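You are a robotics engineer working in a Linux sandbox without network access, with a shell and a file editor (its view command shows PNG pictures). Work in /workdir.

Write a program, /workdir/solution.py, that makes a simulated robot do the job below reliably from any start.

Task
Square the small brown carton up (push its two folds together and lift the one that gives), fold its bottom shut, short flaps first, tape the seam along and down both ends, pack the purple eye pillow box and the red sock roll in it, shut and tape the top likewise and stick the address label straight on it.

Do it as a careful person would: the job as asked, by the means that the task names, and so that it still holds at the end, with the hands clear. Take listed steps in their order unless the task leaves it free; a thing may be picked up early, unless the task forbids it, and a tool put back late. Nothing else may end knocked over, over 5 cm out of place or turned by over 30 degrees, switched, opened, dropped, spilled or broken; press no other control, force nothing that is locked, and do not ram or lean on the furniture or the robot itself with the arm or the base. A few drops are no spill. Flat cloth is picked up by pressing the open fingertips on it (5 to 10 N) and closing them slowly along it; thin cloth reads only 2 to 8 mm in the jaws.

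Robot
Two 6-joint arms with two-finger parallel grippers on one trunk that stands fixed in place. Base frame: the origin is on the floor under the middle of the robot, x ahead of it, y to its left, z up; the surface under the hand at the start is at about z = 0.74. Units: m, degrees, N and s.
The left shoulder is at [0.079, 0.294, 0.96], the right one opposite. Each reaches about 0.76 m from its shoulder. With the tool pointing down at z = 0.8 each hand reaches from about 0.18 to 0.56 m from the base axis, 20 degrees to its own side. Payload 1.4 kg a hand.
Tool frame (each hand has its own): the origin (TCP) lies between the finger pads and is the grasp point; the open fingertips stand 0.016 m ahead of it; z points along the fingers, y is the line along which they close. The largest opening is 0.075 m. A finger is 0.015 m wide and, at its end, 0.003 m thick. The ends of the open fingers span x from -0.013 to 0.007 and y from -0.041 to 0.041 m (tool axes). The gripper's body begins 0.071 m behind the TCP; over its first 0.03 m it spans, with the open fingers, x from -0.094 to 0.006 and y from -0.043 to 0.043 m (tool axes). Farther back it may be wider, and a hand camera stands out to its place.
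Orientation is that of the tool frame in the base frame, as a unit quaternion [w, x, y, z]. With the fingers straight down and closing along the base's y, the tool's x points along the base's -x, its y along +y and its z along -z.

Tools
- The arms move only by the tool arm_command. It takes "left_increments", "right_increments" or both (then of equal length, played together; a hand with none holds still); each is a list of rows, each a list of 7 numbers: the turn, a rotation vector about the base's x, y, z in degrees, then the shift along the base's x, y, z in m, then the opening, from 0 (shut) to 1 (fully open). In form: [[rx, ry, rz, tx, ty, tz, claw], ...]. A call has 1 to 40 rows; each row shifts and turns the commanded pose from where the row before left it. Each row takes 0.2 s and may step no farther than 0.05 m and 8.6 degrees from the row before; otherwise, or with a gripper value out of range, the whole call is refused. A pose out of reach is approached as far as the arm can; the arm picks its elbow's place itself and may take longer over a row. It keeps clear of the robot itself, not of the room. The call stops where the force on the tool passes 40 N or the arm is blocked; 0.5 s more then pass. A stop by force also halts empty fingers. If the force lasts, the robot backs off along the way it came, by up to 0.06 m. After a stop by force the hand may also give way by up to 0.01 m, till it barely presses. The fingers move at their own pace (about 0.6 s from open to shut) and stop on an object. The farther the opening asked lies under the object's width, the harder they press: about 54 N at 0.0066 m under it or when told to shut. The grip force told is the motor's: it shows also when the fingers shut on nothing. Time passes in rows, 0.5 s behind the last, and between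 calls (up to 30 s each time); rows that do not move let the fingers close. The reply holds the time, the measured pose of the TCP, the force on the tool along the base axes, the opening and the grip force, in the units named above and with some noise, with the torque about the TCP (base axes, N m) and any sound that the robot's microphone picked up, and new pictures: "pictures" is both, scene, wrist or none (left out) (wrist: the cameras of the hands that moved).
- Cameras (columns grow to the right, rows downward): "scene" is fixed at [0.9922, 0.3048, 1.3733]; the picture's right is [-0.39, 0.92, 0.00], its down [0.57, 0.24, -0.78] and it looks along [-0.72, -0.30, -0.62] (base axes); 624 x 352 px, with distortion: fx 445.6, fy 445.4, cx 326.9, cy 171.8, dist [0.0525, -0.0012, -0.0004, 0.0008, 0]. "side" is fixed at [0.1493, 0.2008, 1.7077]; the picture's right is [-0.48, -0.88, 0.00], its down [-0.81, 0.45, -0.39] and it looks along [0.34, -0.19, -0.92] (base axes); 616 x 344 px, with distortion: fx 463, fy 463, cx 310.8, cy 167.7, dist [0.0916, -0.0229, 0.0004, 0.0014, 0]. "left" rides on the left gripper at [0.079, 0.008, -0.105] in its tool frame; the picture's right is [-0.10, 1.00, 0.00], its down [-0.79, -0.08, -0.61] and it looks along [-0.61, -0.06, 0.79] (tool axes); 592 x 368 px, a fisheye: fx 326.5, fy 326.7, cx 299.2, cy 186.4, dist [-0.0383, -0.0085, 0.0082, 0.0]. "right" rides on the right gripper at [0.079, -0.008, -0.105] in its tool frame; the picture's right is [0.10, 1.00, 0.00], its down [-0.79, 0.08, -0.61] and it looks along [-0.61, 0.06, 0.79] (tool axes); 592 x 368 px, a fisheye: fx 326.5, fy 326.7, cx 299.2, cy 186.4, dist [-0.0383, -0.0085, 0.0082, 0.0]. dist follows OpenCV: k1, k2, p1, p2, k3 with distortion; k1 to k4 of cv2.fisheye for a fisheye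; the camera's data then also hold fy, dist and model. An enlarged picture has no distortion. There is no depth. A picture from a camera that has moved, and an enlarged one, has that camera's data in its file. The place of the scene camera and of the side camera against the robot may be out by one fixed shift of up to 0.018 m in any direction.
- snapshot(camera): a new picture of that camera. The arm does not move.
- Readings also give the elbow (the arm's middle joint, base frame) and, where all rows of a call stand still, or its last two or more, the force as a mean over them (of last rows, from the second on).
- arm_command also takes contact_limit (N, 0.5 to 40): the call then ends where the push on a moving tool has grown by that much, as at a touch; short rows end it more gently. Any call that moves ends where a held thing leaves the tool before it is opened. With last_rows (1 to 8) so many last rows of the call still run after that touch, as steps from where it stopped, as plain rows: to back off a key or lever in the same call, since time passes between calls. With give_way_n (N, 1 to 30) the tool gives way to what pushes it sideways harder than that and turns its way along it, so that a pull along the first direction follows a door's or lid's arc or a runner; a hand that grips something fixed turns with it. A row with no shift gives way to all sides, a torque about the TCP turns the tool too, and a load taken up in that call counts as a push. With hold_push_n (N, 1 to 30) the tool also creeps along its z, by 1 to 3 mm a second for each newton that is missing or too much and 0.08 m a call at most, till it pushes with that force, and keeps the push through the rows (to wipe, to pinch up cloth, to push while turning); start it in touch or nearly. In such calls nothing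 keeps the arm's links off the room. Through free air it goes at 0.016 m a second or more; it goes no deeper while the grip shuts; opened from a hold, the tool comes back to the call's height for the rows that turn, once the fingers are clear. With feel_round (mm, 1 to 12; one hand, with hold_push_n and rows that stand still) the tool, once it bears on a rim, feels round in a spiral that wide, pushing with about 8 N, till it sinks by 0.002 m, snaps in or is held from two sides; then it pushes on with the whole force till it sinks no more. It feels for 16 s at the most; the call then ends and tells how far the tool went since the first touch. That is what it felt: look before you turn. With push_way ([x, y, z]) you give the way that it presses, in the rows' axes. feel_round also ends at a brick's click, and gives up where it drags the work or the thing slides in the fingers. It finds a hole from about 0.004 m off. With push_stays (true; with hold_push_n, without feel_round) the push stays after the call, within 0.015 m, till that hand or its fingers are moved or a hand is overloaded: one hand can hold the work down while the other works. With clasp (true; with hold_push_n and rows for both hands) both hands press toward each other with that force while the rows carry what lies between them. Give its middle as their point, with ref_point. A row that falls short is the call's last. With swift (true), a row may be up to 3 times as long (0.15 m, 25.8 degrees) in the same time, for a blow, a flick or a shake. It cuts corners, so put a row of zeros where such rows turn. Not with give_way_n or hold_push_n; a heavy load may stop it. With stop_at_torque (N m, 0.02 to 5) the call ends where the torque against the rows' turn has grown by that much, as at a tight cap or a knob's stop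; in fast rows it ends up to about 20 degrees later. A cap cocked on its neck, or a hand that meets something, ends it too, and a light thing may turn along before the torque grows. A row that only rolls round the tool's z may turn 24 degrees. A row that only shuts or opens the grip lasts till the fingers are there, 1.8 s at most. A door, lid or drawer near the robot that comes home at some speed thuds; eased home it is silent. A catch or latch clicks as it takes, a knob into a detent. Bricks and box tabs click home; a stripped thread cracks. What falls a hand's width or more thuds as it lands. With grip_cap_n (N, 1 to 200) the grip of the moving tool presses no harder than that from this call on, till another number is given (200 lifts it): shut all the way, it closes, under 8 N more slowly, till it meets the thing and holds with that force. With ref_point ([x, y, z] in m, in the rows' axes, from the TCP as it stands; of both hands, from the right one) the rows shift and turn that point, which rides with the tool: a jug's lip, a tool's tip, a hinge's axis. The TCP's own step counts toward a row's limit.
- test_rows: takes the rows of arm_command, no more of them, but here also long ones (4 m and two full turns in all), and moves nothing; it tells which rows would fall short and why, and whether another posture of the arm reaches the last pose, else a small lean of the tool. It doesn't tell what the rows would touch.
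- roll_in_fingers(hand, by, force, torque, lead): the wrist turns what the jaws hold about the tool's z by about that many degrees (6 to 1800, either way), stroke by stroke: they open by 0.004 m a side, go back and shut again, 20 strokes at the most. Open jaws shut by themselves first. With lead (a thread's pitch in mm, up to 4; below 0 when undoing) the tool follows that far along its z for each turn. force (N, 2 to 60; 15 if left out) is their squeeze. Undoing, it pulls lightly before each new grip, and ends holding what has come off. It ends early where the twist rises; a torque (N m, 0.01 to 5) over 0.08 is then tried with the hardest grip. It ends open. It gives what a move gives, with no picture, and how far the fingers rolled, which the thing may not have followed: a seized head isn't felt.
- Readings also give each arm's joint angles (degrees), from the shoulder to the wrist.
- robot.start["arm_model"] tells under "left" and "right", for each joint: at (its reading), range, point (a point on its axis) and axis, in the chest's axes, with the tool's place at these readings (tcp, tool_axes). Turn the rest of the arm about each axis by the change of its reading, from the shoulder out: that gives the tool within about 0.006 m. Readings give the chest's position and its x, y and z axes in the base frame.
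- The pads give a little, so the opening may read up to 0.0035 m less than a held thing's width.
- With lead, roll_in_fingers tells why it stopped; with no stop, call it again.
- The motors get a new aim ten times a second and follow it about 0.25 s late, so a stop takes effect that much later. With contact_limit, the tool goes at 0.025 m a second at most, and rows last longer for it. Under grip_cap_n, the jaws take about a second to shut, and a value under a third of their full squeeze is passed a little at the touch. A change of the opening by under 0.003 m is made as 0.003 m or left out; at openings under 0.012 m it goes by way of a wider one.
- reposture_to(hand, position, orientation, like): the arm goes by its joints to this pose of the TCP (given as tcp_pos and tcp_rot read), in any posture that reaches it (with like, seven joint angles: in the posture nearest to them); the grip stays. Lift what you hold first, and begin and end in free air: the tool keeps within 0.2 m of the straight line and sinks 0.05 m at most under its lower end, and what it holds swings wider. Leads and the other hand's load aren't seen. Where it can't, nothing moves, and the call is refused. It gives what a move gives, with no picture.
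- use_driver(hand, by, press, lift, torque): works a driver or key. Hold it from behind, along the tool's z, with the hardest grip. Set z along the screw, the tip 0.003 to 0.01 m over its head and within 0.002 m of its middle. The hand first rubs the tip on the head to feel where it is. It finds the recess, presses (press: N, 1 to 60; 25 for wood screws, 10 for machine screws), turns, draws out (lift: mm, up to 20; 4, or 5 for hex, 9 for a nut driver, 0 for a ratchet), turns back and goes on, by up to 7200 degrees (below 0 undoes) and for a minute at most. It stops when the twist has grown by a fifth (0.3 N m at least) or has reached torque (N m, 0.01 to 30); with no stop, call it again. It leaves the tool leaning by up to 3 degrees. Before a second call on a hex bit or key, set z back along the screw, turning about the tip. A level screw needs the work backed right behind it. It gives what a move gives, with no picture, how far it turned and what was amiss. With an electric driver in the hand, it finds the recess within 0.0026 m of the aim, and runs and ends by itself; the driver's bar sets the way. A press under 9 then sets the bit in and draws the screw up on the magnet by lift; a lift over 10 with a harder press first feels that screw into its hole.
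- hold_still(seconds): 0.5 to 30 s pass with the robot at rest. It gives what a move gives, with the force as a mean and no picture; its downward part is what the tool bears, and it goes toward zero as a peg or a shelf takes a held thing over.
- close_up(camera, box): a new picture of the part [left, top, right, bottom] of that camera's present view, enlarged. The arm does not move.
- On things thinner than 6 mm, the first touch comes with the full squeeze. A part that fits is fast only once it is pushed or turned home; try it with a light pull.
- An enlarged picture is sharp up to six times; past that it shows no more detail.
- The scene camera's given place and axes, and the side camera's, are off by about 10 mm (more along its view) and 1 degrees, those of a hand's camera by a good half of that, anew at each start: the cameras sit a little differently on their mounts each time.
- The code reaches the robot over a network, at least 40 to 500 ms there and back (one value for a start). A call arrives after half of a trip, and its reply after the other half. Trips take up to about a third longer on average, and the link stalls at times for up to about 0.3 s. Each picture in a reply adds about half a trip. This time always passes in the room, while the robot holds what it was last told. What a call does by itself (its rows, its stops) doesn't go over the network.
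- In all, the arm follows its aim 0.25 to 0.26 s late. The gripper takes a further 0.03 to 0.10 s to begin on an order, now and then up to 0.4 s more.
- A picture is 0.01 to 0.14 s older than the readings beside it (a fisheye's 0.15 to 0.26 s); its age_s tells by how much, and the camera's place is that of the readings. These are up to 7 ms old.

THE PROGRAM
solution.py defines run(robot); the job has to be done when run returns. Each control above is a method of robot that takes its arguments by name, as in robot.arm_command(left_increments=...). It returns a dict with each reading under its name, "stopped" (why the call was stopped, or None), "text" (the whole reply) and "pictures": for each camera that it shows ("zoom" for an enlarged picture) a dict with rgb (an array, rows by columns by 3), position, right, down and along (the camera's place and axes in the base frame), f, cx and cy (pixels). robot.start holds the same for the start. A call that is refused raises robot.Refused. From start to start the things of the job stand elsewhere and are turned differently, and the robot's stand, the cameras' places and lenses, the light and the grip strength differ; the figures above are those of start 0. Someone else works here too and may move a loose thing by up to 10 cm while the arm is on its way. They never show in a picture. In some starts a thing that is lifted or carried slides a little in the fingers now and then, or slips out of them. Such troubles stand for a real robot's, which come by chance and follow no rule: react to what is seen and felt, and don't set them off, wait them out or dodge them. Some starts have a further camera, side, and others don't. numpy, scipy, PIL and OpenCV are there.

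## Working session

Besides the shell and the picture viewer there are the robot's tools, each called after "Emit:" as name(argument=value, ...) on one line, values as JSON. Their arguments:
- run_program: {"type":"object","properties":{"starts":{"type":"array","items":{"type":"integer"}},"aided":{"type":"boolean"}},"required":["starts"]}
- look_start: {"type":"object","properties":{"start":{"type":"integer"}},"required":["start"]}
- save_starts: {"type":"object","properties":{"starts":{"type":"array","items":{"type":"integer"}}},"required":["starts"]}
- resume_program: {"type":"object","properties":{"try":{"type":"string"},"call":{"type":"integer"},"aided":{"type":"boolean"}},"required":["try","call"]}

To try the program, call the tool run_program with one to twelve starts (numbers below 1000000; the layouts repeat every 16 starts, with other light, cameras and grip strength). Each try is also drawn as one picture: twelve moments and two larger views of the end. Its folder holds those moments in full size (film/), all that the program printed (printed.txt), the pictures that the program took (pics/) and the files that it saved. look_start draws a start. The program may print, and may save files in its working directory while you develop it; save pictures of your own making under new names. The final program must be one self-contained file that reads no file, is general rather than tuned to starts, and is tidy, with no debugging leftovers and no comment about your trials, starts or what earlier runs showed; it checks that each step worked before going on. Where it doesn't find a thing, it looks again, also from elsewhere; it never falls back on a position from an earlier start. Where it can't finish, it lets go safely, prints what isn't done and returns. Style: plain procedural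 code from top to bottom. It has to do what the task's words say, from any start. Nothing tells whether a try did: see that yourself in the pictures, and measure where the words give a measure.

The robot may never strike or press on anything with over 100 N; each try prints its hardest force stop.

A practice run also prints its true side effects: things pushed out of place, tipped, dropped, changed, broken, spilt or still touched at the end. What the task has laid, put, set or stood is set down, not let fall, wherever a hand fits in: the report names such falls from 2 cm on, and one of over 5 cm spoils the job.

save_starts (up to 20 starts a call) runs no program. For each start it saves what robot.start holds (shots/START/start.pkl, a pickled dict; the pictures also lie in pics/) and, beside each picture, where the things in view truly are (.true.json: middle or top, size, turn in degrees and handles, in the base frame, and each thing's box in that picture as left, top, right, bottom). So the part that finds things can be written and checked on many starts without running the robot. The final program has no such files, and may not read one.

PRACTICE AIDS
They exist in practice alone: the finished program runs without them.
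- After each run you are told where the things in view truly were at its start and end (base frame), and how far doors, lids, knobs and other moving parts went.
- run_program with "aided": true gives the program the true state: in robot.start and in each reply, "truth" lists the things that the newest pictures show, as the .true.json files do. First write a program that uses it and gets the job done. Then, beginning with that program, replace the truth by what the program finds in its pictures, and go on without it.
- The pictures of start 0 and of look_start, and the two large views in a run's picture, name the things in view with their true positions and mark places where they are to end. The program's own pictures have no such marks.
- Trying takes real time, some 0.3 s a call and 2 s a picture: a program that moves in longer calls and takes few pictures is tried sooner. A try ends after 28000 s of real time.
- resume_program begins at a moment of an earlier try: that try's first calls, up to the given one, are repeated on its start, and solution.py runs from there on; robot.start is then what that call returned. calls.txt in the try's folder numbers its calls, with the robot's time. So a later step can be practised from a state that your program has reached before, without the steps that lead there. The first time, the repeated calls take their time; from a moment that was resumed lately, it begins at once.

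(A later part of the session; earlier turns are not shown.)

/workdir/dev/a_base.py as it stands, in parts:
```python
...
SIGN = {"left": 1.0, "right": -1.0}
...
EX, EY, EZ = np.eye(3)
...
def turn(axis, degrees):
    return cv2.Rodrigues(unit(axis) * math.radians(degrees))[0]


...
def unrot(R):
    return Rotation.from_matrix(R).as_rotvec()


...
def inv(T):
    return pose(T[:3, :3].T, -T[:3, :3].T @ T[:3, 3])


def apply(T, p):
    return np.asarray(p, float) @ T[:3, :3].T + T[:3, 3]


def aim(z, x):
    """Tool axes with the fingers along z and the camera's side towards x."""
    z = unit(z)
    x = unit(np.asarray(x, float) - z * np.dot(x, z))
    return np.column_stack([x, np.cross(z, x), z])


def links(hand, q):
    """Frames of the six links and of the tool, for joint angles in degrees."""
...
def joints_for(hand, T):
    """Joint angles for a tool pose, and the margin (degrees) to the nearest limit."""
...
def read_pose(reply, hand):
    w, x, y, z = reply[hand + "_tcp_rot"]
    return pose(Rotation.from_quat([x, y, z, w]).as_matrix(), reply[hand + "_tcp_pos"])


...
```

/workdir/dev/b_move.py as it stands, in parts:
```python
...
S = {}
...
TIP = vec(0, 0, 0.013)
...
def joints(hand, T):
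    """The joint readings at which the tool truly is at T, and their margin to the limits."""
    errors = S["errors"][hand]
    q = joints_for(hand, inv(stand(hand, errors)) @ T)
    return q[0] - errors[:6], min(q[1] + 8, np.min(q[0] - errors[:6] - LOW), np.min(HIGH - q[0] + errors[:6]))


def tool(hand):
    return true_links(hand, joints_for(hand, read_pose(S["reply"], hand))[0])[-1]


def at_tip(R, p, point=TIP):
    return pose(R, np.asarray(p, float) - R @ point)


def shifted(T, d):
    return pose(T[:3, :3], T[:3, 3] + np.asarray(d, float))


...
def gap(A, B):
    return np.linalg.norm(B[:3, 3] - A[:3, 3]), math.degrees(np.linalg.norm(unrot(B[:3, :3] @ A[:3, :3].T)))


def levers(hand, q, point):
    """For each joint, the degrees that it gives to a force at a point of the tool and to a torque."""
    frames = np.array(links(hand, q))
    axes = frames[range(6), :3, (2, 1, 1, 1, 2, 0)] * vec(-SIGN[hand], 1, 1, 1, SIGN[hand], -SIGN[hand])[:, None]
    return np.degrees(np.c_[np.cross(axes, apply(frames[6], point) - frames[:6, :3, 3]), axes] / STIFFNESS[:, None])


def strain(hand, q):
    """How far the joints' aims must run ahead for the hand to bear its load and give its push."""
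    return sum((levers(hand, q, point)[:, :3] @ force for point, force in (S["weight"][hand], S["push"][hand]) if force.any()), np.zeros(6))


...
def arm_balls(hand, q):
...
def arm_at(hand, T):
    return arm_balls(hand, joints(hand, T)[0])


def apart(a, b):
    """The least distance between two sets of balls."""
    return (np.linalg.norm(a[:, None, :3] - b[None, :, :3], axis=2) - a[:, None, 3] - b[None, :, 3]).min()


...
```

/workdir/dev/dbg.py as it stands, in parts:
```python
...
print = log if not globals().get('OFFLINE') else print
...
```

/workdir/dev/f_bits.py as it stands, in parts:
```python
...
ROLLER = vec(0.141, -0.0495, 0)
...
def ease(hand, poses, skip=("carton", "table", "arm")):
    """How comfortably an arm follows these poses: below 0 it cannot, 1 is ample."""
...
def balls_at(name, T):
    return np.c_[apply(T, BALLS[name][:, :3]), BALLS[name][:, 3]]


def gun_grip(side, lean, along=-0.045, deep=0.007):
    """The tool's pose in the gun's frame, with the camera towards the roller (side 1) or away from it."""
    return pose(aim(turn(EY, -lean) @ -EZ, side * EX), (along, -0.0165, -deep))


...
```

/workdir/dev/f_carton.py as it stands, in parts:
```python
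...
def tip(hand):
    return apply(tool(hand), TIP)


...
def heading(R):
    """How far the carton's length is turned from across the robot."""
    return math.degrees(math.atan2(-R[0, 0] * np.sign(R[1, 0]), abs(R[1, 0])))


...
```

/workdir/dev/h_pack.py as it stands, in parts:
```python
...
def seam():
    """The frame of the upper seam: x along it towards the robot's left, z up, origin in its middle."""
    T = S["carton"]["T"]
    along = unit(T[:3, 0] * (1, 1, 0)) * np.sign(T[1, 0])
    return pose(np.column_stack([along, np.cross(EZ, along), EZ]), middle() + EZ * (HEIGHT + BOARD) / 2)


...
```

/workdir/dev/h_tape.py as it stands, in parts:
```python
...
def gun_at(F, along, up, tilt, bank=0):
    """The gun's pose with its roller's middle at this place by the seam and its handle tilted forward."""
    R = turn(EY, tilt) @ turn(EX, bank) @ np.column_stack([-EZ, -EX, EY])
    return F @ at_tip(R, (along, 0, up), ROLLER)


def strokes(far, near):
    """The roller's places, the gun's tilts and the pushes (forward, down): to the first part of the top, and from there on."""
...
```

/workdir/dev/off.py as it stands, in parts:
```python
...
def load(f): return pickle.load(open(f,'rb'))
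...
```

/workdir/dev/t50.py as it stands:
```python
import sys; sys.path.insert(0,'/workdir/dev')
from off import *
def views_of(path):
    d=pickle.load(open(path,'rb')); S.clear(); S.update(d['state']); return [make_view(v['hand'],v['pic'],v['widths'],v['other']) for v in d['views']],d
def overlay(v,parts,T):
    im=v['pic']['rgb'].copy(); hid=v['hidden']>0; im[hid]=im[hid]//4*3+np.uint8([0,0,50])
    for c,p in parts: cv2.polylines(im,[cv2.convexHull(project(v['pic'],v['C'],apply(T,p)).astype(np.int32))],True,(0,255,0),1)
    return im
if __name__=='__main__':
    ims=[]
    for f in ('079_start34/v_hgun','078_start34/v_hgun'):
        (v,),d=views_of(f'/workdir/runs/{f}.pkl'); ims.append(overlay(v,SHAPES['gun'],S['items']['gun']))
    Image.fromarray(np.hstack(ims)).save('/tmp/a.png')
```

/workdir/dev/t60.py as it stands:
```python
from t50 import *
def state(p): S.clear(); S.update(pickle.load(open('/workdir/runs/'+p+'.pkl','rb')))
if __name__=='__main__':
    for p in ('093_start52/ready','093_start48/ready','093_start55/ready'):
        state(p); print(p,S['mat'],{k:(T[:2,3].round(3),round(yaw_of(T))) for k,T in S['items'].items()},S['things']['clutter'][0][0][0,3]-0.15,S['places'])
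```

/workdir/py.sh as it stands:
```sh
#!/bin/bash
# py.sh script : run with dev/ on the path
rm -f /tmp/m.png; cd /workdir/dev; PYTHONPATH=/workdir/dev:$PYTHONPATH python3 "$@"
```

View /tmp/m.png

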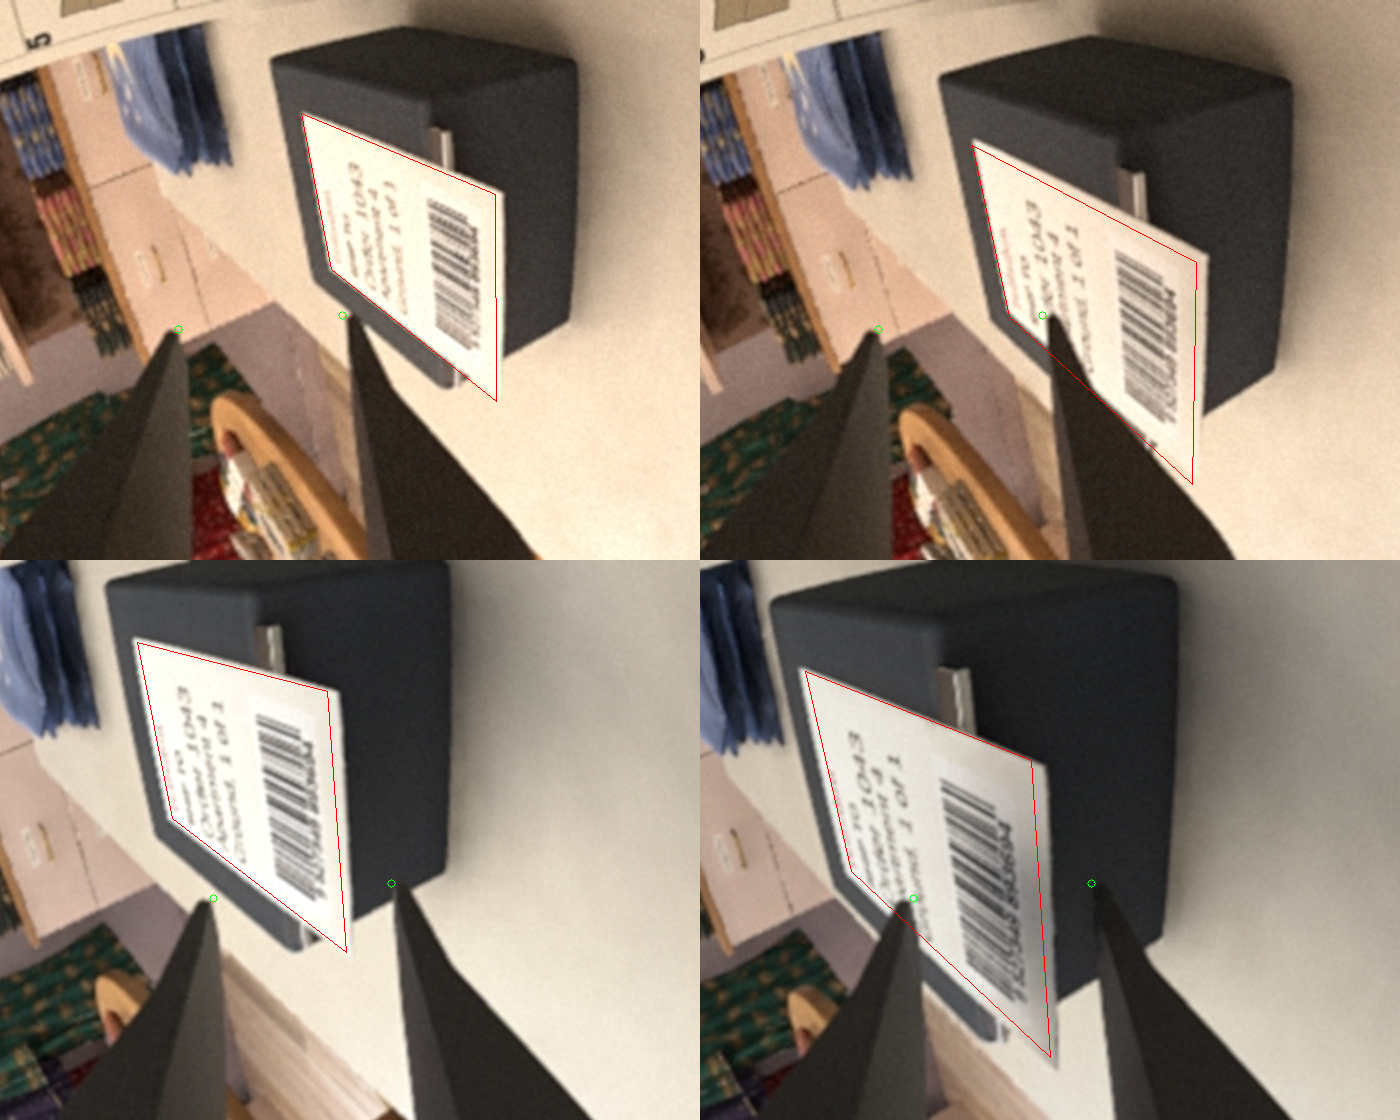

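```bash
cd /workdir; cat dev/i_job.py; sed -n 70,101p runs/115_start96/log.txt | cut -c1-230
```

```text
# ---------------------------------------------------------------- the job

def plan_bench():
    """Chooses where the carton is squared, shut and packed: on the table, before the leaflet, and where the arms do best."""
    x, T = float(np.clip(S["mat"][0] - 0.08, 0.425, 0.465)), S["carton"]["T"]
    nearer = min(x, S["mat"][0] + 0.015)
    S["places"] = dict(bottom=(nearer, -0.125, 42), rolling=(nearer, -0.03, 0), packing=(nearer, 0.01, 42), top=(x, -0.135, 39))
    here, best = (*middle()[:2], heading(T)), (-1, None)
    loose = {name: S["things"].pop(name) for name in ("gun", "sock", "box")}
    for place in [here] * int(here[1] < -0.02) + list(itertools.product(np.clip(S["mat"][0] + vec(-0.025, -0.005), 0.36, 0.48), (-0.05, -0.09, -0.13), (20, 10, 0))):
        cost = 0.1 * (place is not here) - place[1]
        if 0.55 - cost > best[0]:
            note_carton(flat_pose(*place), 90)
            rating = min(wall_way(S["carton"]["T"], hand, lean)[0] for hand, lean in (("left", 0.7), ("right", 1)))
            rating = min(rating, plan_stand_up([((42, nearer, -0.125), 0)])[0], 0.55)
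            best = max(best, (rating - cost, place), key=lambda b: b[0])
    S["things"].update(loose)
    note_carton(T, 2)
    print("bench", round(best[0], 2), np.round(best[1], 3), best[1] is here)  # dev
    if best[1] is None:
        raise Trouble("there is no room to work on the carton")
    S["places"]["flat"] = best[1]


def room_needed():
    """Slabs round where the carton will stand and pass, and round the hands that will square it."""
    needed = [(on_table(*place), vec(0.08, 0.115, 0.25)) for name, place in S["places"].items() if name != "flat"]
    if S["carton"]["skew"] < 25:
        needed += [(T, vec(0.127, 0.185, 0.03)) for T in places_between(footing(), on_table(*S["places"]["flat"]))]
        claws = dict(S["claw"])
        S["claw"].update(left=0.0, right=0.0)
        for hand, lean, radius in (("left", 0.7, 0.012), ("right", 1, 0.166)):
            balls = arm_at(hand, wall_way(flat_pose(*S["places"]["flat"]), hand, lean)[1](0, radius))
            needed += [(pose(np.eye(3), ball[:3]), np.full(3, 0.75 * ball[3])) for ball in balls]
        S["claw"] = claws
    return needed


def clear_bench(least=0.25):
    """Lays the gun ready for the grip that tapes, and moves what lies where the carton will be worked on."""
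    for name in ("gun", "sock", "box"):
        if name in S["things"] and spot_rating(name, S["items"][name], room_needed()) < least:
            place = free_spot(name, room_needed())
            if place is not None:
                carry(name, place)


def prepare():
    place = calibrate()
    set_gauge(place)  # dev
    survey()
    S.setdefault("home", S["items"]["gun"])
    plan_bench()


def open_carton():
    """Squares the carton up and stands it with its bottom end upward."""
    if S["carton"]["skew"] < 25:
        see_carton()
        bring(*S["places"]["flat"], near=0.02, straight=4)
    if abs(S["carton"]["T"][2, 2]) < 0.5:
        if abs(S["carton"]["skew"] - 90) > 6:
            square_up()
        stand_up(*S["places"]["bottom"], loose=True)


def put_gun_back():
    """Lays the gun where it was found, sliding the carton out of the way where need be."""
    def free():
        others = [slab for name in ("sock", "box", "carton") for slab in S["things"].get(name, [])]
        return min(room(balls_at("gun", S["home"]), others) / 0.02, best_grip("gun", [S["home"]])[0] + 0.3)

    for _ in range(3):
        far, turned = gap(locate("gun"), S["home"])
        if far < 0.025 and turned < 15:
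            return
        print("home free", round(free(), 2))  # dev
        if abs(S["carton"]["T"][2, 2]) > 0.5:
            bring(*S["places"]["packing"], near=0.04, straight=15, suits=lambda: free() > 0.4)
        if free() < 0:
            raise Trouble("something lies in the gun's place")
        carry("gun", S["home"])
    raise Trouble("the gun is not back in its place")


def withdraw():
    for hand in SIGN:
        travel(hand, rest_pose(hand))


def let_go():
    """Lifts both hands out of whatever they touch, sets down what they hold, and finds what they have lost."""
    relax(SIGN)
    S["goal"] = {hand: tool(hand) for hand in SIGN}
    for hand in SIGN:
        if not S["held"][hand] and S["load"][hand] is None and S["reply"][hand + "_grip_width"] < 0.06:
            move({}, {hand: S["reply"][hand + "_grip_width"] / 0.075 + 0.1}, wait=3, grip_cap_n=200)
        for back, up in ((0.015, 0.005), (0.015, 0.015)) + ((0, 0.025),) * 6:
            T = raised(hand, backed(S["goal"][hand], back), up)
            if (tip(hand)[2] < (1.01 if "carton" not in S else carton_corners(S["carton"]["T"])[:, 2].max() + 0.08)
                    and joints(hand, T)[1] > 2 and clearance(hand, joints(hand, T)[0], ("carton", "table", *HANDS)) > -0.01):
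                move({hand: T}, step=0.01)
    if "carton" in S and abs(S["carton"]["T"][2, 2]) > 0.5:
        S["things"]["carton"][12:] = [(shifted(seam(), FLAP / 2 * EZ), vec(LENGTH, WIDTH, FLAP) / 2)]
    for hand in SIGN:
        name = S["held"][hand] and S["held"][hand][0]
        if name and holds(name):
            put(name, S["items"][name])
        elif name:
            unload(hand)
            if name == "gun" or S["carton"]["T"][2, 2] < 0.5 or not lies_inside(name):
                search([name])
    withdraw()


STEPS = [("finding the things", prepare), ("making room", clear_bench), ("squaring the carton up", open_carton),
         ("folding the bottom shut", shut_end), ("taping the bottom", tape_end), ("turning the carton over", turn_over),
         ("packing the box", lambda: pack("box")), ("packing the sock roll", lambda: pack("sock")),
         ("folding the top shut", shut_end), ("taping the top", tape_end), ("sticking the label on", stick_label),
         ("putting the gun back", put_gun_back)]


def attempt(step, tries):
    """Does a step, letting go and starting it anew where it goes wrong; returns what went wrong last, or None."""
    for k in range(tries):
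        try:
            if k:
                let_go()
            return step()
        except (Trouble, S["robot"].Refused) as trouble:
            why = str(trouble)
            tell_trouble(trouble)  # dev
    return why


def run(robot):
    begin(robot)
    for n, (_, step) in enumerate(STEPS):
        why = attempt(step, 4)
        if why:
            print(f"Not done, as {why}: {', '.join(what for what, _ in STEPS[n:])}.")
            if attempt(let_go, 2) is None and "home" in S:
                attempt(put_gun_back, 1)
            break
    if attempt(withdraw, 3):
        print("Not done: taking the hands away.")
17 see t 840 mid [0.427 0.009 0.792] hd 41.6 sk 90.0 sh 0.62 [ 0 87  0 75] | off [-3  2  0] 0.1 sk 87 [ 0 88  0 75]
  rated 0.61
  rated hold 0.64
18 see t 916 mid [0.427 0.01  0.792] hd 41.9 sk 90.0 sh 0.65 [51 90 48 90] | off [-4  3  0] 0.3 sk 87 [53 89 49 89]
== shut2 t 916 real 187 call 527
19 see t 919 mid [0.43  0.007 0.792] hd 42.0 sk 90.0 sh 0.56 [51 90 51 90] | off [-1 -1  0] 0.2 sk 87 [53 89 49 89]
  slide left 0.7 [ 1.  0. 80.] [ 1.  0. 80.]
  slide right 0.7 [0.45 0.3  0.  ] [0.45 0.3  0.  ]
20 see t 956 mid [ 0.426 -0.142  0.792] hd 39.2 sk 90.0 sh 0.66 [51 90 51 90] | off [ 1 -3  0] 0.1 sk 87 [53 89 49 89]
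tape 0.64 -50 52 [0.64 1.   1.03 0.72]
gun [ 0.458 -0.469] 47 0.67/1.00 off [-3  5  0] -0.5 tilt 0
   shift 13 gun [ 2. -1.] 0.94/0.41 [ 3. -5.  0.]
   shift 14 gun [ 4. -1.] 0.95/0.37 [ 3. -5.  0.]
took gun 1.03 0.0219 [3.  0.  1.5]
  ! 577 990.1 stopped in row 5 (right hand): the held thing left the tool; the commanded pose is now the measured one
RETRY t 990 call 577 a move was stopped in row 5 (right hand): the held thing left the tool; the commanded pose is now the measured  ['tape_end', 'tape_seam', 'travel', 'move']
== trouble1 577
21 see t 1019 mid [ 0.435 -0.15   0.792] hd 39.0 sk 90.0 sh 0.76 [54 90 54 90] | off [0 1 0] 0.2 sk 87 [53 89 53 89]
tape 0.63 -50 58 [0.63 1.   1.03 0.71]
gun [ 0.486 -0.494] 53 0.70/1.00 off [-3  4  0] 0.5 tilt 0
   shift 15 gun [ 2. -1.] 0.95/0.42 [ 3. -4.  0.]
   shift 16 gun [ 3. -1.] 0.96/0.40 [ 3. -4.  0.]
took gun 1.03 0.0219 [1.5 0.  1. ]
  slid gun [-0.5  0.  -2. ] 0.0219
[ 0.124 -0.046 58.    -4.     0.   ] roller [129.  -1. -43.] g 58 F [ 4. -0. -1.] C [10.  0. -0.] [90. 90. 90. 90.] slip [1. 1. 0.]
  ! 677 1140.9 heard: snap
heard ['rip', 'rip', 'rip', 'rip', 'rip', 'rip', 'rip', 'rip', 'rip', 'rip', 'rip', 'rip', 'rip', 'rip', 'rip', 'rip', 'rip', 'snap'] (0.124, np.float64(-0.046), 40)
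22 see t 1178 mid [ 0.432 -0.145  0.792] hd 38.0 sk 90.0 sh 0.69 [90 90 90 90] | off [1 1 0] 0.0 sk 87 [90 90 90 90]
  tape seen ['1.00/1.00', '1.00/1.00', '1.00/1.00', '1.00/1.00', '1.00/1.00', '0.99/1.00'] 0.1010954 0.5952471
== tape2 t 1182 real 308 call 697
23 see t 1189 mid [ 0.432 -0.146  0.792] hd 37.9 sk 90.0 sh 0.70 [90 90 90 90] | off [ 1 -1  0] 0.1 sk 87 [90 90 90 90]
label [0.521 0.304] 0 0.52/0.94 off [0 1 0] 0.7 tilt 0
```

```bash
cd /workdir; cat > /tmp/o2.py <<'E'
from t60 import *
import glob,re
def show(tag):
    out=tag
    for h in SIGN:
        R=read_pose(S['reply'],h); T=S['told'][h]
        out+=f" | {h[0]} d {((R-T)[:3,3]*1000).round().astype(int)} {np.degrees(unrot(R[:3,:3]@T[:3,:3].T)).round().astype(int)} lead {S['lead'][h].round().astype(int)} err {gap(tool(h),S['goal'][h])[0]*1000:.0f}"
    print(out)
for t in 'shut2 trouble1 tape2 trouble2'.split():
    state('115_start96/'+t); show(t)
for f in sorted(glob.glob('/workdir/runs/115_start96/v_h1*')):
    d=pickle.load(open(f,'rb')); st=d['state']; w=d['views'][0]
    print(f[-14:],st['lead']['left'].round(0),st['lead']['right'].round(0))
E
./py.sh /tmp/o2.py
```

```text
shut2 | l d [ 3 -3  1] [0 0 1] lead [0 0 0 0 0 0] err 1 | r d [ 4 -3 -6] [-1  1 -1] lead [0 0 0 0 0 0] err 3
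trouble1 | l d [ 25 -31  53] [-8 -8  0] lead [0 4 1 3 0 0] err 11 | r d [0 0 0] [0 0 0] lead [0 0 0 0 0 0] err 0
tape2 | l d [ 23 -33  40] [-7 -8  1] lead [-1 -1  6  1 -2 -1] err 24 | r d [0 1 3] [-1  0  0] lead [0 0 0 0 0 0] err 4
trouble2 | l d [ 20 -29  39] [5 0 9] lead [ -6   6   1 -12 -14  -7] err 62 | r d [-1  5  0] [1 1 0] lead [0 0 0 0 0 0] err 3
/v_h10sock.pkl [0. 0. 0. 0. 0. 0.] [0. 0. 0. 0. 0. 0.]
/v_h11sock.pkl [0. 0. 0. 0. 0. 0.] [ 0.  0.  0. -1.  0.  0.]
/v_h12sock.pkl [0. 0. 0. 0. 0. 0.] [ 0. -0.  1. -1.  0. -0.]
6/v_h13gun.pkl [-0.  4.  1.  3. -0. -0.] [ 0.  0.  0. -0. -0.  0.]
6/v_h14gun.pkl [-0.  4.  1.  3. -0. -0.] [ 0.  0.  0. -0. -0.  0.]
6/v_h15gun.pkl [-1.  6.  2.  5. -1. -1.] [ 0.  0. -0. -0.  0.  0.]
6/v_h16gun.pkl [-1.  6.  2.  5. -1. -1.] [ 0.  0. -0. -0.  0.  0.]
v_h17label.pkl [ -6.   6.   3. -14. -14.  -7.] [0. 0. 0. 0. 0. 0.]
v_h18label.pkl [ -6.   6.   3. -14. -14.  -7.] [0. 0. 0. 0. 0. 0.]
v_h19label.pkl [ -6.   6.   2. -13. -14.  -7.] [0. 0. 0. 0. 0. 0.]
```

```bash
cd /workdir; for s in 98 101 102; do echo "#### $s"; grep -n -B9 -A12 "would meet" runs/115_start$s/log.txt | grep -v "shift [0-9]" | cut -c1-200 | awk '!/would meet/ || c++<1' | head -60; done
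```

```text
#### 98
85-  slide left 0.7 [ 1.  -0.3 80. ] [ 1.  -0.3 80. ]
86-  slide right 0.7 [0.25 0.3  0.  ] [0.25 0.3  0.  ]
87-22 see t 924 mid [ 0.423 -0.141  0.792] hd 36.4 sk 90.0 sh 0.58 [51 90 51 90] | off [ 0 -4  0] 1.0 sk 88 [53 89 49 89]
88-tape 0.59 -50 52 [0.59 1.01 1.03 0.71]
89-gun [ 0.485 -0.468] 49 0.71/1.00 off [ 5 -3  0] 0.1 tilt 0
92-took gun 1.03 0.022 [0. 0. 1.]
93-  slid gun [0. 0. 0.] 0.022
94:  ! 640 1012.2 right hand out of reach, approached as far as the arm can: row 5 (row 5: the arm would meet the other arm; short by 0.006 m and 1.0 degrees)
100-RETRY t 1016 call 645 a move was out of reach ['tape_end', 'tape_seam', 'roll', 'move']
101-== trouble1 645
102-  ! 652 1033.4 heard: snap
103-23 see t 1058 mid [ 0.419 -0.135  0.792] hd 40.6 sk 90.0 sh 0.53 [90 90 84 90] | off [-5  2  0] 3.2 sk 88 [90 90 90 90]
104-tape 0.67 -42 52 [0.67 1.01 0.85 0.79]
105-gun [ 0.483 -0.467] 51 0.72/1.00 off [ 7 -5  0] 1.9 tilt 0
108-took gun 1.03 0.022 [-2.5  0.   1.5]
109-  slid gun [0.  0.  0.5] 0.022
110-[ 0.124 -0.046 52.    -4.     0.   ] roller [122.  -0. -44.] g 52 F [5. 1. 0.] C [-1. -3. -0.] [90. 90. 90. 90.] slip [1. 4. 4.]
111-  ! 744 1162.2 heard: snap
#### 101
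91-  slide left 0.7 [ 1.4  0.  80. ] [ 1.4  0.  80. ]
92-  slide right 0.7 [0.45 0.6  0.  ] [0.45 0.6  0.  ]
93-21 see t 1060 mid [ 0.46  -0.129  0.792] hd 38.4 sk 90.0 sh 0.78 [54 90 48 90] | off [-1  1  0] 0.2 sk 88 [53 89 49 89]
94-tape 0.71 -50 64 [0.73 1.   1.04 0.71]
95-gun [ 0.482 -0.493] 51 0.71/1.00 off [ 2 -1  0] 1.8 tilt 0
98-took gun 1.02 0.022 [0. 0. 4.]
99-  slid gun [-0.5  0.  -1.5] 0.022
100:  ! 689 1153.4 right hand out of reach, approached as far as the arm can: row 4 (row 4: the arm would meet the other arm; short by 0.005 m and 2.0 degrees)
107-RETRY t 1159 call 695 a move was out of reach ['tape_end', 'tape_seam', 'roll', 'move']
108-== trouble1 695
109-  ! 702 1176.2 heard: snap
110-22 see t 1209 mid [ 0.461 -0.128  0.792] hd 39.4 sk 90.0 sh 0.61 [90 90 84 90] | off [0 1 0] 1.2 sk 88 [90 90 90 90]
111-tape 0.7 -50 64 [0.7  1.   1.04 0.71]
112-gun [ 0.482 -0.494] 53 0.71/1.00 off [ 3 -1  0] 2.6 tilt 0
115-took gun 0.94 0.022 [0.  0.  3.5]
116-  slid gun [0.  0.  0.5] 0.022
117-[ 0.124 -0.046 64.    -4.     0.   ] roller [122.  -1. -43.] g 64 F [ 5. -0. -0.] C [ 2.  1. -0.] [90. 90. 90. 90.] slip [ 3. -0.  5.]
118-  ! 799 1322.5 heard: snap
#### 102
34-== shut1 t 387 real 127 call 236
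35-10 see t 389 mid [ 0.436 -0.127  0.867] hd 42.4 sk 85.3 sh 0.73 [51 90 48 90] | off [1 1 0] 1.1 sk 87 [53 93 49 91]
36-tape 0.65 -42 58 [0.65 0.97 1.04 0.72]
37-gun [ 0.464 -0.469] 50 0.69/0.98 off [ 7 -7  0] 1.8 tilt 0
40-took gun 1.03 0.0218 [0.  0.  6.5]
41-  slid gun [ 4.   0.  -6.5] 0.0218
42-  ! 301 470.3 heard: rip, rip
43:  ! 307 480.6 right hand out of reach, approached as far as the arm can: row 8 (row 8: the arm would meet the other arm; short by 0.006 m and 1.0 degrees)
46-  ! 317 491.3 heard: snap, rip
47-[ 0.124 -0.056 58.    -4.     0.   ] roller [129.  -1. -54.] g 58 F [ 5. -1. -1.] C [ 1.  2. -0.] [90. 93. 90. 91.] slip [4. 2. 7.]
48-  ! 322 495.6 heard: snap
49-heard ['rip', 'rip', 'rip', 'rip', 'rip', 'rip', 'rip', 'rip', 'rip', 'rip', 'rip', 'rip', 'rip', 'snap', 'rip', 'snap'] (0.124, np.float64(-0.056), 40)
50-11 see t 534 mid [ 0.425 -0.127  0.867] hd 42.3 sk 90.0 sh 0.54 [90 90 90 90] | off [-8 -1  0] 0.9 sk 88 [90 93 90 91]
51-  tape seen ['1.00/1.00', '1.00/1.00', '1.00/1.00', '1.00/1.00', '1.00/1.00', '0.92/1.00'] 0.025229786 0.008241567
52-RETRY t 538 call 343 the tape does not lie along the seam and down both ends ['tape_end']
53-== trouble1 343
54-12 see t 554 mid [ 0.428 -0.121  0.867] hd 47.7 sk 84.0 sh 0.41 [78 90 90 90] | off [-5  6  0] 4.5 sk 88 [90 93 90 91]
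55-13 see t 558 mid [ 0.434 -0.128  0.867] hd 43.2 sk 85.1 sh 0.74 [21 90 69 90] | off [ 1 -2  0] 0.1 sk 88 [90 93 90 91]
56-  rated 1.03
57-14 see t 595 mid [ 0.441 -0.121  0.867] hd 43.2 sk 86.3 sh 0.64 [51 90 87 90] | off [-1 -3  0] 0.7 sk 88 [90 93 90 91]
58-tape 0.69 -34 58 [0.88 0.97 1.04 0.72]
59-gun [ 0.47 -0.47] 50 0.68/0.98 off [ 6 -6  0] -0.2 tilt 0
62-took gun 1.03 0.0218 [2.  0.  4.5]
63-  slid gun [0. 0. 1.] 0.0218
73-RETRY t 690 call 454 a move was out of reach ['tape_end', 'tape_seam', 'roll', 'move']
74-== trouble2 454
75-  ! 460 705.5 heard: snap
76-15 see t 732 mid [ 0.435 -0.117  0.867] hd 43.4 sk 79.9 sh 0.59 [51 90 54 90] | off [-9  3  0] 0.3 sk 87 [90 93 90 91]
77-tape 0.66 -42 52 [0.66 0.97 1.04 0.72]
78-gun [ 0.48  -0.462] 51 0.67/0.98 off [ 6 -7  0] 0.9 tilt 0
81-  ! 498 759.8 stopped in row 1 (right hand): the force on the tool passed its limit at 40 N (the readings are from after the stop); the commanded pose is now the measured one
82-RETRY t 760 call 498 a move was stopped in row 1 (right hand): the force on the tool passed its limit at 40 N (the readings are from ['tape_end', 'tape_seam', 'take', 'move']
83-== trouble3 498
84-16 see t 791 mid [ 0.444 -0.114  0.867] hd 42.8 sk 81.4 sh 0.58 [84 90 75 90] | off [-3  5  0] 0.1 sk 87 [90 93 90 91]
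85-tape 0.66 -34 52 [0.93 0.97 1.04 0.72]
86-gun [ 0.485 -0.462] 50 0.65/1.00 off [  8 -11   0] -0.5 tilt 0
89-took gun 1.03 0.0218 [0. 0. 5.]
90-  slid gun [0. 0. 1.] 0.0218
97-RETRY t 886 call 591 a move was out of reach ['tape_end', 'tape_seam', 'roll', 'move']
98-== trouble4 591
99-Not done, as a move was out of reach: taping the bottom, turning the carton over, packing the box, packing the sock roll, folding the top shut, taping the top, sticking the label on, putting the gu
100-  ! 597 901.7 heard: snap
101-gun [ 0.483 -0.462] 53 0.59/1.00 off [ 7 -6  0] 2.5 tilt 0
102-home free 1.33
103-gun [ 0.484 -0.461] 52 0.65/1.00 off [ 8 -7  0] 1.4 tilt 0
106-took gun 0.90 0.0218 [0. 0. 0.]
107-gun [ 0.468 -0.394] 5 0.65/1.00 off [6 0 0] 0.2 tilt 0
```

```bash
cd /workdir; cat > /tmp/o3.py <<'E'
from t60 import *
for p in ('115_start98/trouble1','115_start101/trouble1','115_start102/trouble2','115_start102/trouble4'):
    state(p); F=seam()
    def balls(h,T): 
        l=S['load'][h]; b=arm_balls(h,joints_for(h,T)[0]); return b
    L=balls('left',S['told']['left']); Lm=balls('left',read_pose(S['reply'],'left'))
    load=S['load']['right']; S['load']['right']=None
    R=balls('right',read_pose(S['reply'],'right'))
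    for nm,A in (('told',L),('meas',Lm)):
        D=np.linalg.norm(A[:,None,:3]-R[None,:,:3],axis=2)-A[:,None,3]-R[None,:,3]; i,j=np.unravel_index(D.argmin(),D.shape)
        print(p,nm,round(D.min()*1000),i,j,len(A),(apply(inv(F),A[i,:3])*1000).round(),(apply(inv(F),R[j,:3])*1000).round())
    K=S['held']['right'][1]; G=inv(F)@tool('right')@inv(K)
    print('  roller',(apply(G,ROLLER)*1000).round(),round(math.degrees(math.atan2(-G[0,0],-G[2,0]))),'left tip',(apply(inv(F),tip('left'))*1000).round(),'told',(apply(inv(F)@S['told']['left'],TIP)*1000).round(),'z',(F[:3,:3].T@tool('left')[:3,2]).round(2),'x',(F[:3,:3].T@tool('left')[:3,0]).round(2),S['push']['left'][1].round(1),S['lead']['left'].round(1), joints(('left'),tool('left'))[0].round(),joints(('right'),tool('right'))[0].round())
E
./py.sh /tmp/o3.py; sed -n 494,499p runs/115_start102/calls.txt; sed -n 76,83p runs/115_start102/log.txt | cut -c1-200
```

```text
115_start98/trouble1 told 54 25 21 33 [352. -59. 267.] [308.  51. 224.]
115_start98/trouble1 meas 63 25 21 33 [369. -51. 289.] [308.  51. 224.]
  roller [120.   2.  11.] 42 left tip [ 45. -57.  -4.] told [105. -49. -82.] z [-0.57  0.5  -0.65] x [ 0.77  0.04 -0.64] [ -1.2   1.6 -15. ] [-0.2  1.  -1.2  0.6 -0.7 -0.4] [ 33.  48.  75.  27.  46. -21.] [ 71.  -0. 132. -22. 134. -34.]
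115_start101/trouble1 told 44 25 21 33 [353. -48. 248.] [321.  50. 193.]
115_start101/trouble1 meas 58 25 13 33 [370. -41. 274.] [284.  49. 238.]
  roller [106.  -1.   9.] 50 left tip [ 43. -59.  -4.] told [106. -42. -83.] z [-0.57  0.49 -0.66] x [ 0.76  0.03 -0.65] [ -1.2   1.6 -15. ] [ 0.3  1.  -1.4  0.9 -0.3  0.1] [ 30.  51.  68.  30.  47. -19.] [ 69.   7. 133. -34. 132. -41.]
115_start102/trouble2 told 52 25 21 33 [368. -71. 229.] [338.  46. 196.]
115_start102/trouble2 meas 59 25 21 33 [388. -64. 247.] [338.  46. 196.]
  roller [124.  -2.  10.] 50 left tip [ 44. -54.  -5.] told [ 93. -49. -79.] z [-0.57  0.51 -0.64] x [ 0.76  0.03 -0.65] [ -1.4   1.5 -15. ] [ 0.2  0.7 -0.7 -0.3 -0.   0.3] [ 31.  37.  77.  28.  49. -13.] [ 74.  -3. 123. -14. 133. -41.]
115_start102/trouble4 told 51 28 6 33 [ 218. -112.  195.] [216. -18. 170.]
115_start102/trouble4 meas 64 25 21 33 [388. -58. 249.] [306.  47. 223.]
  roller [117.  -1.  10.] 42 left tip [ 49. -56.  -4.] told [102. -50. -91.] z [-0.56  0.51 -0.65] x [ 0.77  0.03 -0.64] [ -1.4   1.5 -15. ] [ 0.2  2.2 -1.2  2.2  1.2 -1.4] [ 30.  36.  77.  30.  49. -15.] [ 69.  -7. 121.  -8. 126. -34.]
494 756.0 s snapshot
495 757.9 s arm_command
496 757.9 s snapshot
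497 758.8 s arm_command
498 759.8 s arm_command
499 761.2 s arm_command
15 see t 732 mid [ 0.435 -0.117  0.867] hd 43.4 sk 79.9 sh 0.59 [51 90 54 90] | off [-9  3  0] 0.3 sk 87 [90 93 90 91]
tape 0.66 -42 52 [0.66 0.97 1.04 0.72]
gun [ 0.48  -0.462] 51 0.67/0.98 off [ 6 -7  0] 0.9 tilt 0
   shift 10 gun [-2. -0.] 0.90/0.50 [-6.  7.  0.]
   shift 11 gun [-1. -0.] 0.91/0.46 [-6.  7.  0.]
  ! 498 759.8 stopped in row 1 (right hand): the force on the tool passed its limit at 40 N (the readings are from after the stop); the commanded pose is now the measured one
RETRY t 760 call 498 a move was stopped in row 1 (right hand): the force on the tool passed its limit at 40 N (the readings are from ['tape_end', 'tape_seam', 'take', 'move']
== trouble3 498
```

```bash
cd /workdir; cat > /tmp/o3.py <<'E'
from t60 import *
for p in ('115_start98/trouble1','115_start101/trouble1','115_start102/trouble2','115_start102/trouble4'):
    state(p); F=seam()
    S['load']['right']=None
    err=S['errors']; S['errors']={h:np.zeros(18) for h in SIGN}
    L=arm_balls('left',joints_for('left',S['told']['left'])[0])
    q=joints_for('right',read_pose(S['reply'],'right'))[0]
    for nm,qq in (('meas',q),('cmd',q+strain('right',q))):
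        R=arm_balls('right',qq); A=L
        D=np.linalg.norm(A[:,None,:3]-R[None,:,:3],axis=2)-A[:,None,3]-R[None,:,3]
        print(p,nm,[(round(D.flat[k]*1000),)+tuple(int(x) for x in np.unravel_index(k,D.shape)) for k in np.argsort(D.ravel())[:7]])
    # link axes distances
    fl=links('left',joints_for('left',S['told']['left'])[0]); fr=links('right',qq)
    print('   elbow L',fl[2][:3,3].round(3),'wrist L',fl[3][:3,3].round(3),'R j4',fr[3][:3,3].round(3),'j5',fr[4][:3,3].round(3),'tcp',fr[6][:3,3].round(3))
E
./py.sh /tmp/o3.py
```

```text
115_start98/trouble1 meas [(51, 25, 21), (56, 28, 6), (57, 28, 14), (57, 29, 6), (59, 28, 7), (59, 29, 14), (61, 28, 15)]
115_start98/trouble1 cmd [(40, 28, 6), (41, 28, 14), (41, 25, 21), (46, 28, 7), (47, 28, 15), (52, 29, 6), (52, 29, 14)]
   elbow L [0.257 0.174 1.115] wrist L [0.444 0.055 0.995] R j4 [ 0.137 -0.071  1.113] j5 [ 0.16  -0.004  1.094] tcp [0.317 0.033 1.034]
115_start101/trouble1 meas [(47, 25, 21), (51, 25, 13), (57, 28, 6), (57, 32, 21), (59, 28, 14), (59, 29, 6), (59, 28, 7)]
115_start101/trouble1 cmd [(34, 25, 21), (38, 28, 6), (39, 28, 14), (44, 28, 7), (45, 28, 15), (50, 29, 6), (51, 25, 13)]
   elbow L [0.27  0.177 1.1  ] wrist L [0.468 0.062 0.995] R j4 [ 0.152 -0.06   1.083] j5 [0.177 0.008 1.07 ] tcp [0.338 0.045 1.02 ]
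115_start102/trouble2 meas [(47, 25, 21), (48, 28, 6), (50, 28, 14), (51, 28, 7), (54, 28, 15), (54, 29, 6), (56, 29, 14)]
115_start102/trouble2 cmd [(33, 28, 6), (34, 28, 14), (40, 28, 7), (41, 28, 15), (42, 25, 21), (49, 29, 6), (50, 29, 14)]
   elbow L [0.23  0.196 1.154] wrist L [0.434 0.071 1.072] R j4 [ 0.127 -0.065  1.164] j5 [0.147 0.005 1.15 ] tcp [0.304 0.055 1.101]
115_start102/trouble4 meas [(44, 28, 6), (44, 28, 14), (48, 28, 7), (48, 29, 6), (48, 28, 15), (49, 29, 14), (54, 25, 21)]
115_start102/trouble4 cmd [(34, 28, 14), (35, 28, 6), (41, 28, 15), (42, 28, 7), (49, 29, 14), (50, 29, 6), (51, 28, 16)]
   elbow L [0.237 0.196 1.149] wrist L [0.442 0.076 1.064] R j4 [ 0.145 -0.082  1.187] j5 [ 0.172 -0.014  1.174] tcp [0.325 0.042 1.119]
```

```bash
cd /workdir; cat > /tmp/o4.py <<'E'
from t60 import *
import sys
for p in ('115_start98/trouble1','115_start101/trouble1','115_start102/trouble2','115_start99/tape1','115_start110/tape2'):
    state(p); F=seam(); H=gun_grip(1,15); print(p,F[:3,3].round(3),round(heading(S['carton']['T'])))
    S['claw'].update(left=0,right=0.3); S['load']['left']=None
    def aimed(hand,T,point,force):
        q=joints(hand,T)[0]; return arm_balls(hand,q+levers(hand,q,point)[:,:3]@force)
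    res=[]
    for near in (64,58,52):
        rest=strokes(0,near)[1]; st=rest[6:]+[(*rest[-1][:2],t,0,0) for t in (near,34)]
        poses=[gun_at(F,*s[:3])@H for s in st]
        S['load']['right']=balls_at('gun',inv(H)); real=np.vstack([arm_at('right',T) for T in poses]); e=ease('right',poses,('carton','gun','arm'))
        S['load']['right']=None; cmd=np.vstack([aimed('right',T,apply(inv(H),(0.025,0,-0.005)),4.5*EZ) for T in poses])
        for along,w,way,lean,roll in itertools.product((-0.04,0,0.04,0.07),(-0.058,),(-25,0,25,50),(35,50,60),range(0,360,30)):
            T=F@at_tip(turn(EZ,way)@turn(EX,lean)@turn(EZ,roll)@aim(-EZ,EX),(along,w,0.002))
            if joints('left',T)[1]<12: continue
            el=ease('left',[T,shifted(T,0.04*EZ)],('carton','arm'))
            if el<0.4: continue
            a=apart(arm_at('left',T),real); c=apart(aimed('left',T,TIP,-15*EZ),cmd)
            res.append((min(a+0.02,c),near,along,way,lean,roll,round(a*1000),round(c*1000),round(el,2),round(e,2)))
    res.sort(reverse=True)
    for lean in (35,50,60):
        seen=set()
        for r in res:
            if r[4]==lean and (r[1],r[2]) not in seen and r[1]==58: seen.add((r[1],r[2])); print('  ',r[1:])
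    print('  best',res[0][1:])
E
./py.sh /tmp/o4.py
```

```text
115_start98/trouble1 [ 0.423 -0.141  0.845] 36
   (58, 0.07, 25, 35, 90, 12, 37, np.float64(0.73), np.float64(0.65))
   (58, 0.04, 50, 35, 330, -5, 21, 1.02, np.float64(0.65))
   (58, 0, 50, 35, 60, -14, 26, np.float64(1.03), np.float64(0.65))
   (58, 0.07, 50, 50, 330, 25, 44, np.float64(1.04), np.float64(0.65))
   (58, 0.04, 50, 50, 330, 17, 35, np.float64(1.04), np.float64(0.65))
   (58, 0, 50, 50, 60, 8, 34, np.float64(0.95), np.float64(0.65))
   (58, -0.04, 50, 50, 60, -5, 27, np.float64(0.84), np.float64(0.65))
   (58, 0.07, 50, 60, 330, 26, 49, np.float64(1.03), np.float64(0.65))
   (58, 0.04, 50, 60, 60, 25, 45, np.float64(0.81), np.float64(0.65))
   (58, 0, 50, 60, 60, 13, 37, np.float64(0.66), np.float64(0.65))
   (58, -0.04, 50, 60, 60, -1, 31, np.float64(0.54), np.float64(0.65))
  best (52, 0.04, 50, 60, 330, 29, 47, np.float64(1.03), np.float64(1.03))
115_start101/trouble1 [ 0.46  -0.129  0.845] 38
   (58, 0.07, 50, 35, 330, 6, 16, 1.03, np.float64(1.03))
   (58, 0, 50, 35, 60, -14, 17, 0.58, np.float64(1.03))
   (58, 0.04, 50, 35, 60, -15, 25, np.float64(1.03), np.float64(1.03))
   (58, 0.07, 50, 50, 330, 25, 32, np.float64(1.04), np.float64(1.03))
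   (58, 0.04, 50, 50, 60, 8, 35, np.float64(0.97), np.float64(1.03))
   (58, 0, 50, 50, 60, 1, 27, np.float64(0.84), np.float64(1.03))
   (58, -0.04, 50, 50, 60, -17, 12, 0.43, np.float64(1.03))
   (58, 0.07, 50, 60, 60, 23, 47, np.float64(0.84), np.float64(1.03))
   (58, 0.04, 50, 60, 60, 24, 40, np.float64(0.71), np.float64(1.03))
   (58, 0, 50, 60, 60, 6, 31, np.float64(0.55), np.float64(1.03))
   (58, -0.04, 50, 60, 60, -13, 21, np.float64(0.43), np.float64(1.03))
  best (52, 0.07, 50, 60, 300, 25, 46, np.float64(1.03), np.float64(1.04))
115_start102/trouble2 [ 0.441 -0.121  0.919] 43
   (58, 0.07, 25, 35, 90, 12, 61, np.float64(0.61), np.float64(0.93))
   (58, 0.04, 50, 35, 330, 0, 33, 0.61, np.float64(0.93))
   (58, 0, 50, 35, 60, -14, 41, np.float64(0.76), np.float64(0.93))
   (58, 0.07, 25, 50, 60, 28, 61, np.float64(0.63), np.float64(0.93))
   (58, 0.04, 25, 50, 90, 27, 55, np.float64(0.69), np.float64(0.93))
   (58, 0, 50, 50, 330, 9, 37, 1.03, np.float64(0.93))
   (58, -0.04, 50, 50, 60, 7, 37, np.float64(0.47), np.float64(0.93))
   (58, 0.04, 25, 60, 60, 34, 55, 0.45, np.float64(0.93))
   (58, 0.07, 25, 60, 60, 28, 65, np.float64(0.82), np.float64(0.93))
   (58, 0, 50, 60, 330, 16, 54, np.float64(1.04), np.float64(0.93))
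   (58, -0.04, 50, 60, 0, 14, 35, 1.03, np.float64(0.93))
  best (58, 0.04, 25, 60, 60, 34, 55, 0.45, np.float64(0.93))
115_start99/tape1 [ 0.42  -0.112  0.919] 43
   (58, 0.07, 50, 35, 330, 17, 46, np.float64(1.03), np.float64(0.16))
   (58, 0.04, 25, 35, 90, 12, 47, np.float64(0.41), np.float64(0.16))
   (58, -0.04, 50, 35, 60, -8, 21, 0.5, np.float64(0.16))
   (58, 0, 50, 35, 60, -14, 48, np.float64(0.97), np.float64(0.16))
   (58, 0.04, 25, 50, 60, 29, 52, np.float64(0.46), np.float64(0.16))
   (58, 0.07, 25, 50, 60, 28, 64, np.float64(0.75), np.float64(0.16))
   (58, 0, 50, 50, 330, 8, 44, 1.04, np.float64(0.16))
   (58, -0.04, 50, 50, 60, 7, 40, np.float64(0.68), np.float64(0.16))
   (58, 0.04, 25, 60, 60, 34, 59, np.float64(0.71), np.float64(0.16))
   (58, 0, 25, 60, 90, 34, 51, np.float64(0.7), np.float64(0.16))
   (58, 0.07, 25, 60, 60, 28, 67, np.float64(0.9), np.float64(0.16))
   (58, -0.04, 50, 60, 0, 14, 38, 1.04, np.float64(0.16))
  best (58, 0.04, 25, 60, 60, 34, 59, np.float64(0.71), np.float64(0.16))
115_start110/tape2 [ 0.422 -0.134  0.845] 40
   (58, 0.07, 50, 35, 330, 17, 44, np.float64(1.04), np.float64(0.39))
   (58, 0.04, 25, 35, 90, 12, 45, np.float64(0.79), np.float64(0.39))
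   (58, -0.04, 50, 35, 60, -8, 22, 0.59, np.float64(0.39))
   (58, 0, 50, 35, 0, -11, 26, 0.41, np.float64(0.39))
   (58, 0.04, 50, 50, 330, 29, 48, np.float64(1.05), np.float64(0.39))
   (58, 0.07, 25, 50, 60, 28, 55, np.float64(1.01), np.float64(0.39))
   (58, 0, 50, 50, 300, 10, 36, 1.04, np.float64(0.39))
   (58, -0.04, 50, 50, 60, 7, 40, np.float64(0.45), np.float64(0.39))
   (58, 0.04, 50, 60, 330, 32, 53, np.float64(1.04), np.float64(0.39))
   (58, 0.07, 25, 60, 60, 28, 59, np.float64(1.02), np.float64(0.39))
   (58, 0, 50, 60, 300, 20, 43, np.float64(1.04), np.float64(0.39))
   (58, -0.04, 50, 60, 0, 11, 38, 1.03, np.float64(0.39))
  best (58, 0.04, 50, 60, 330, 32, 53, np.float64(1.04), np.float64(0.39))
```

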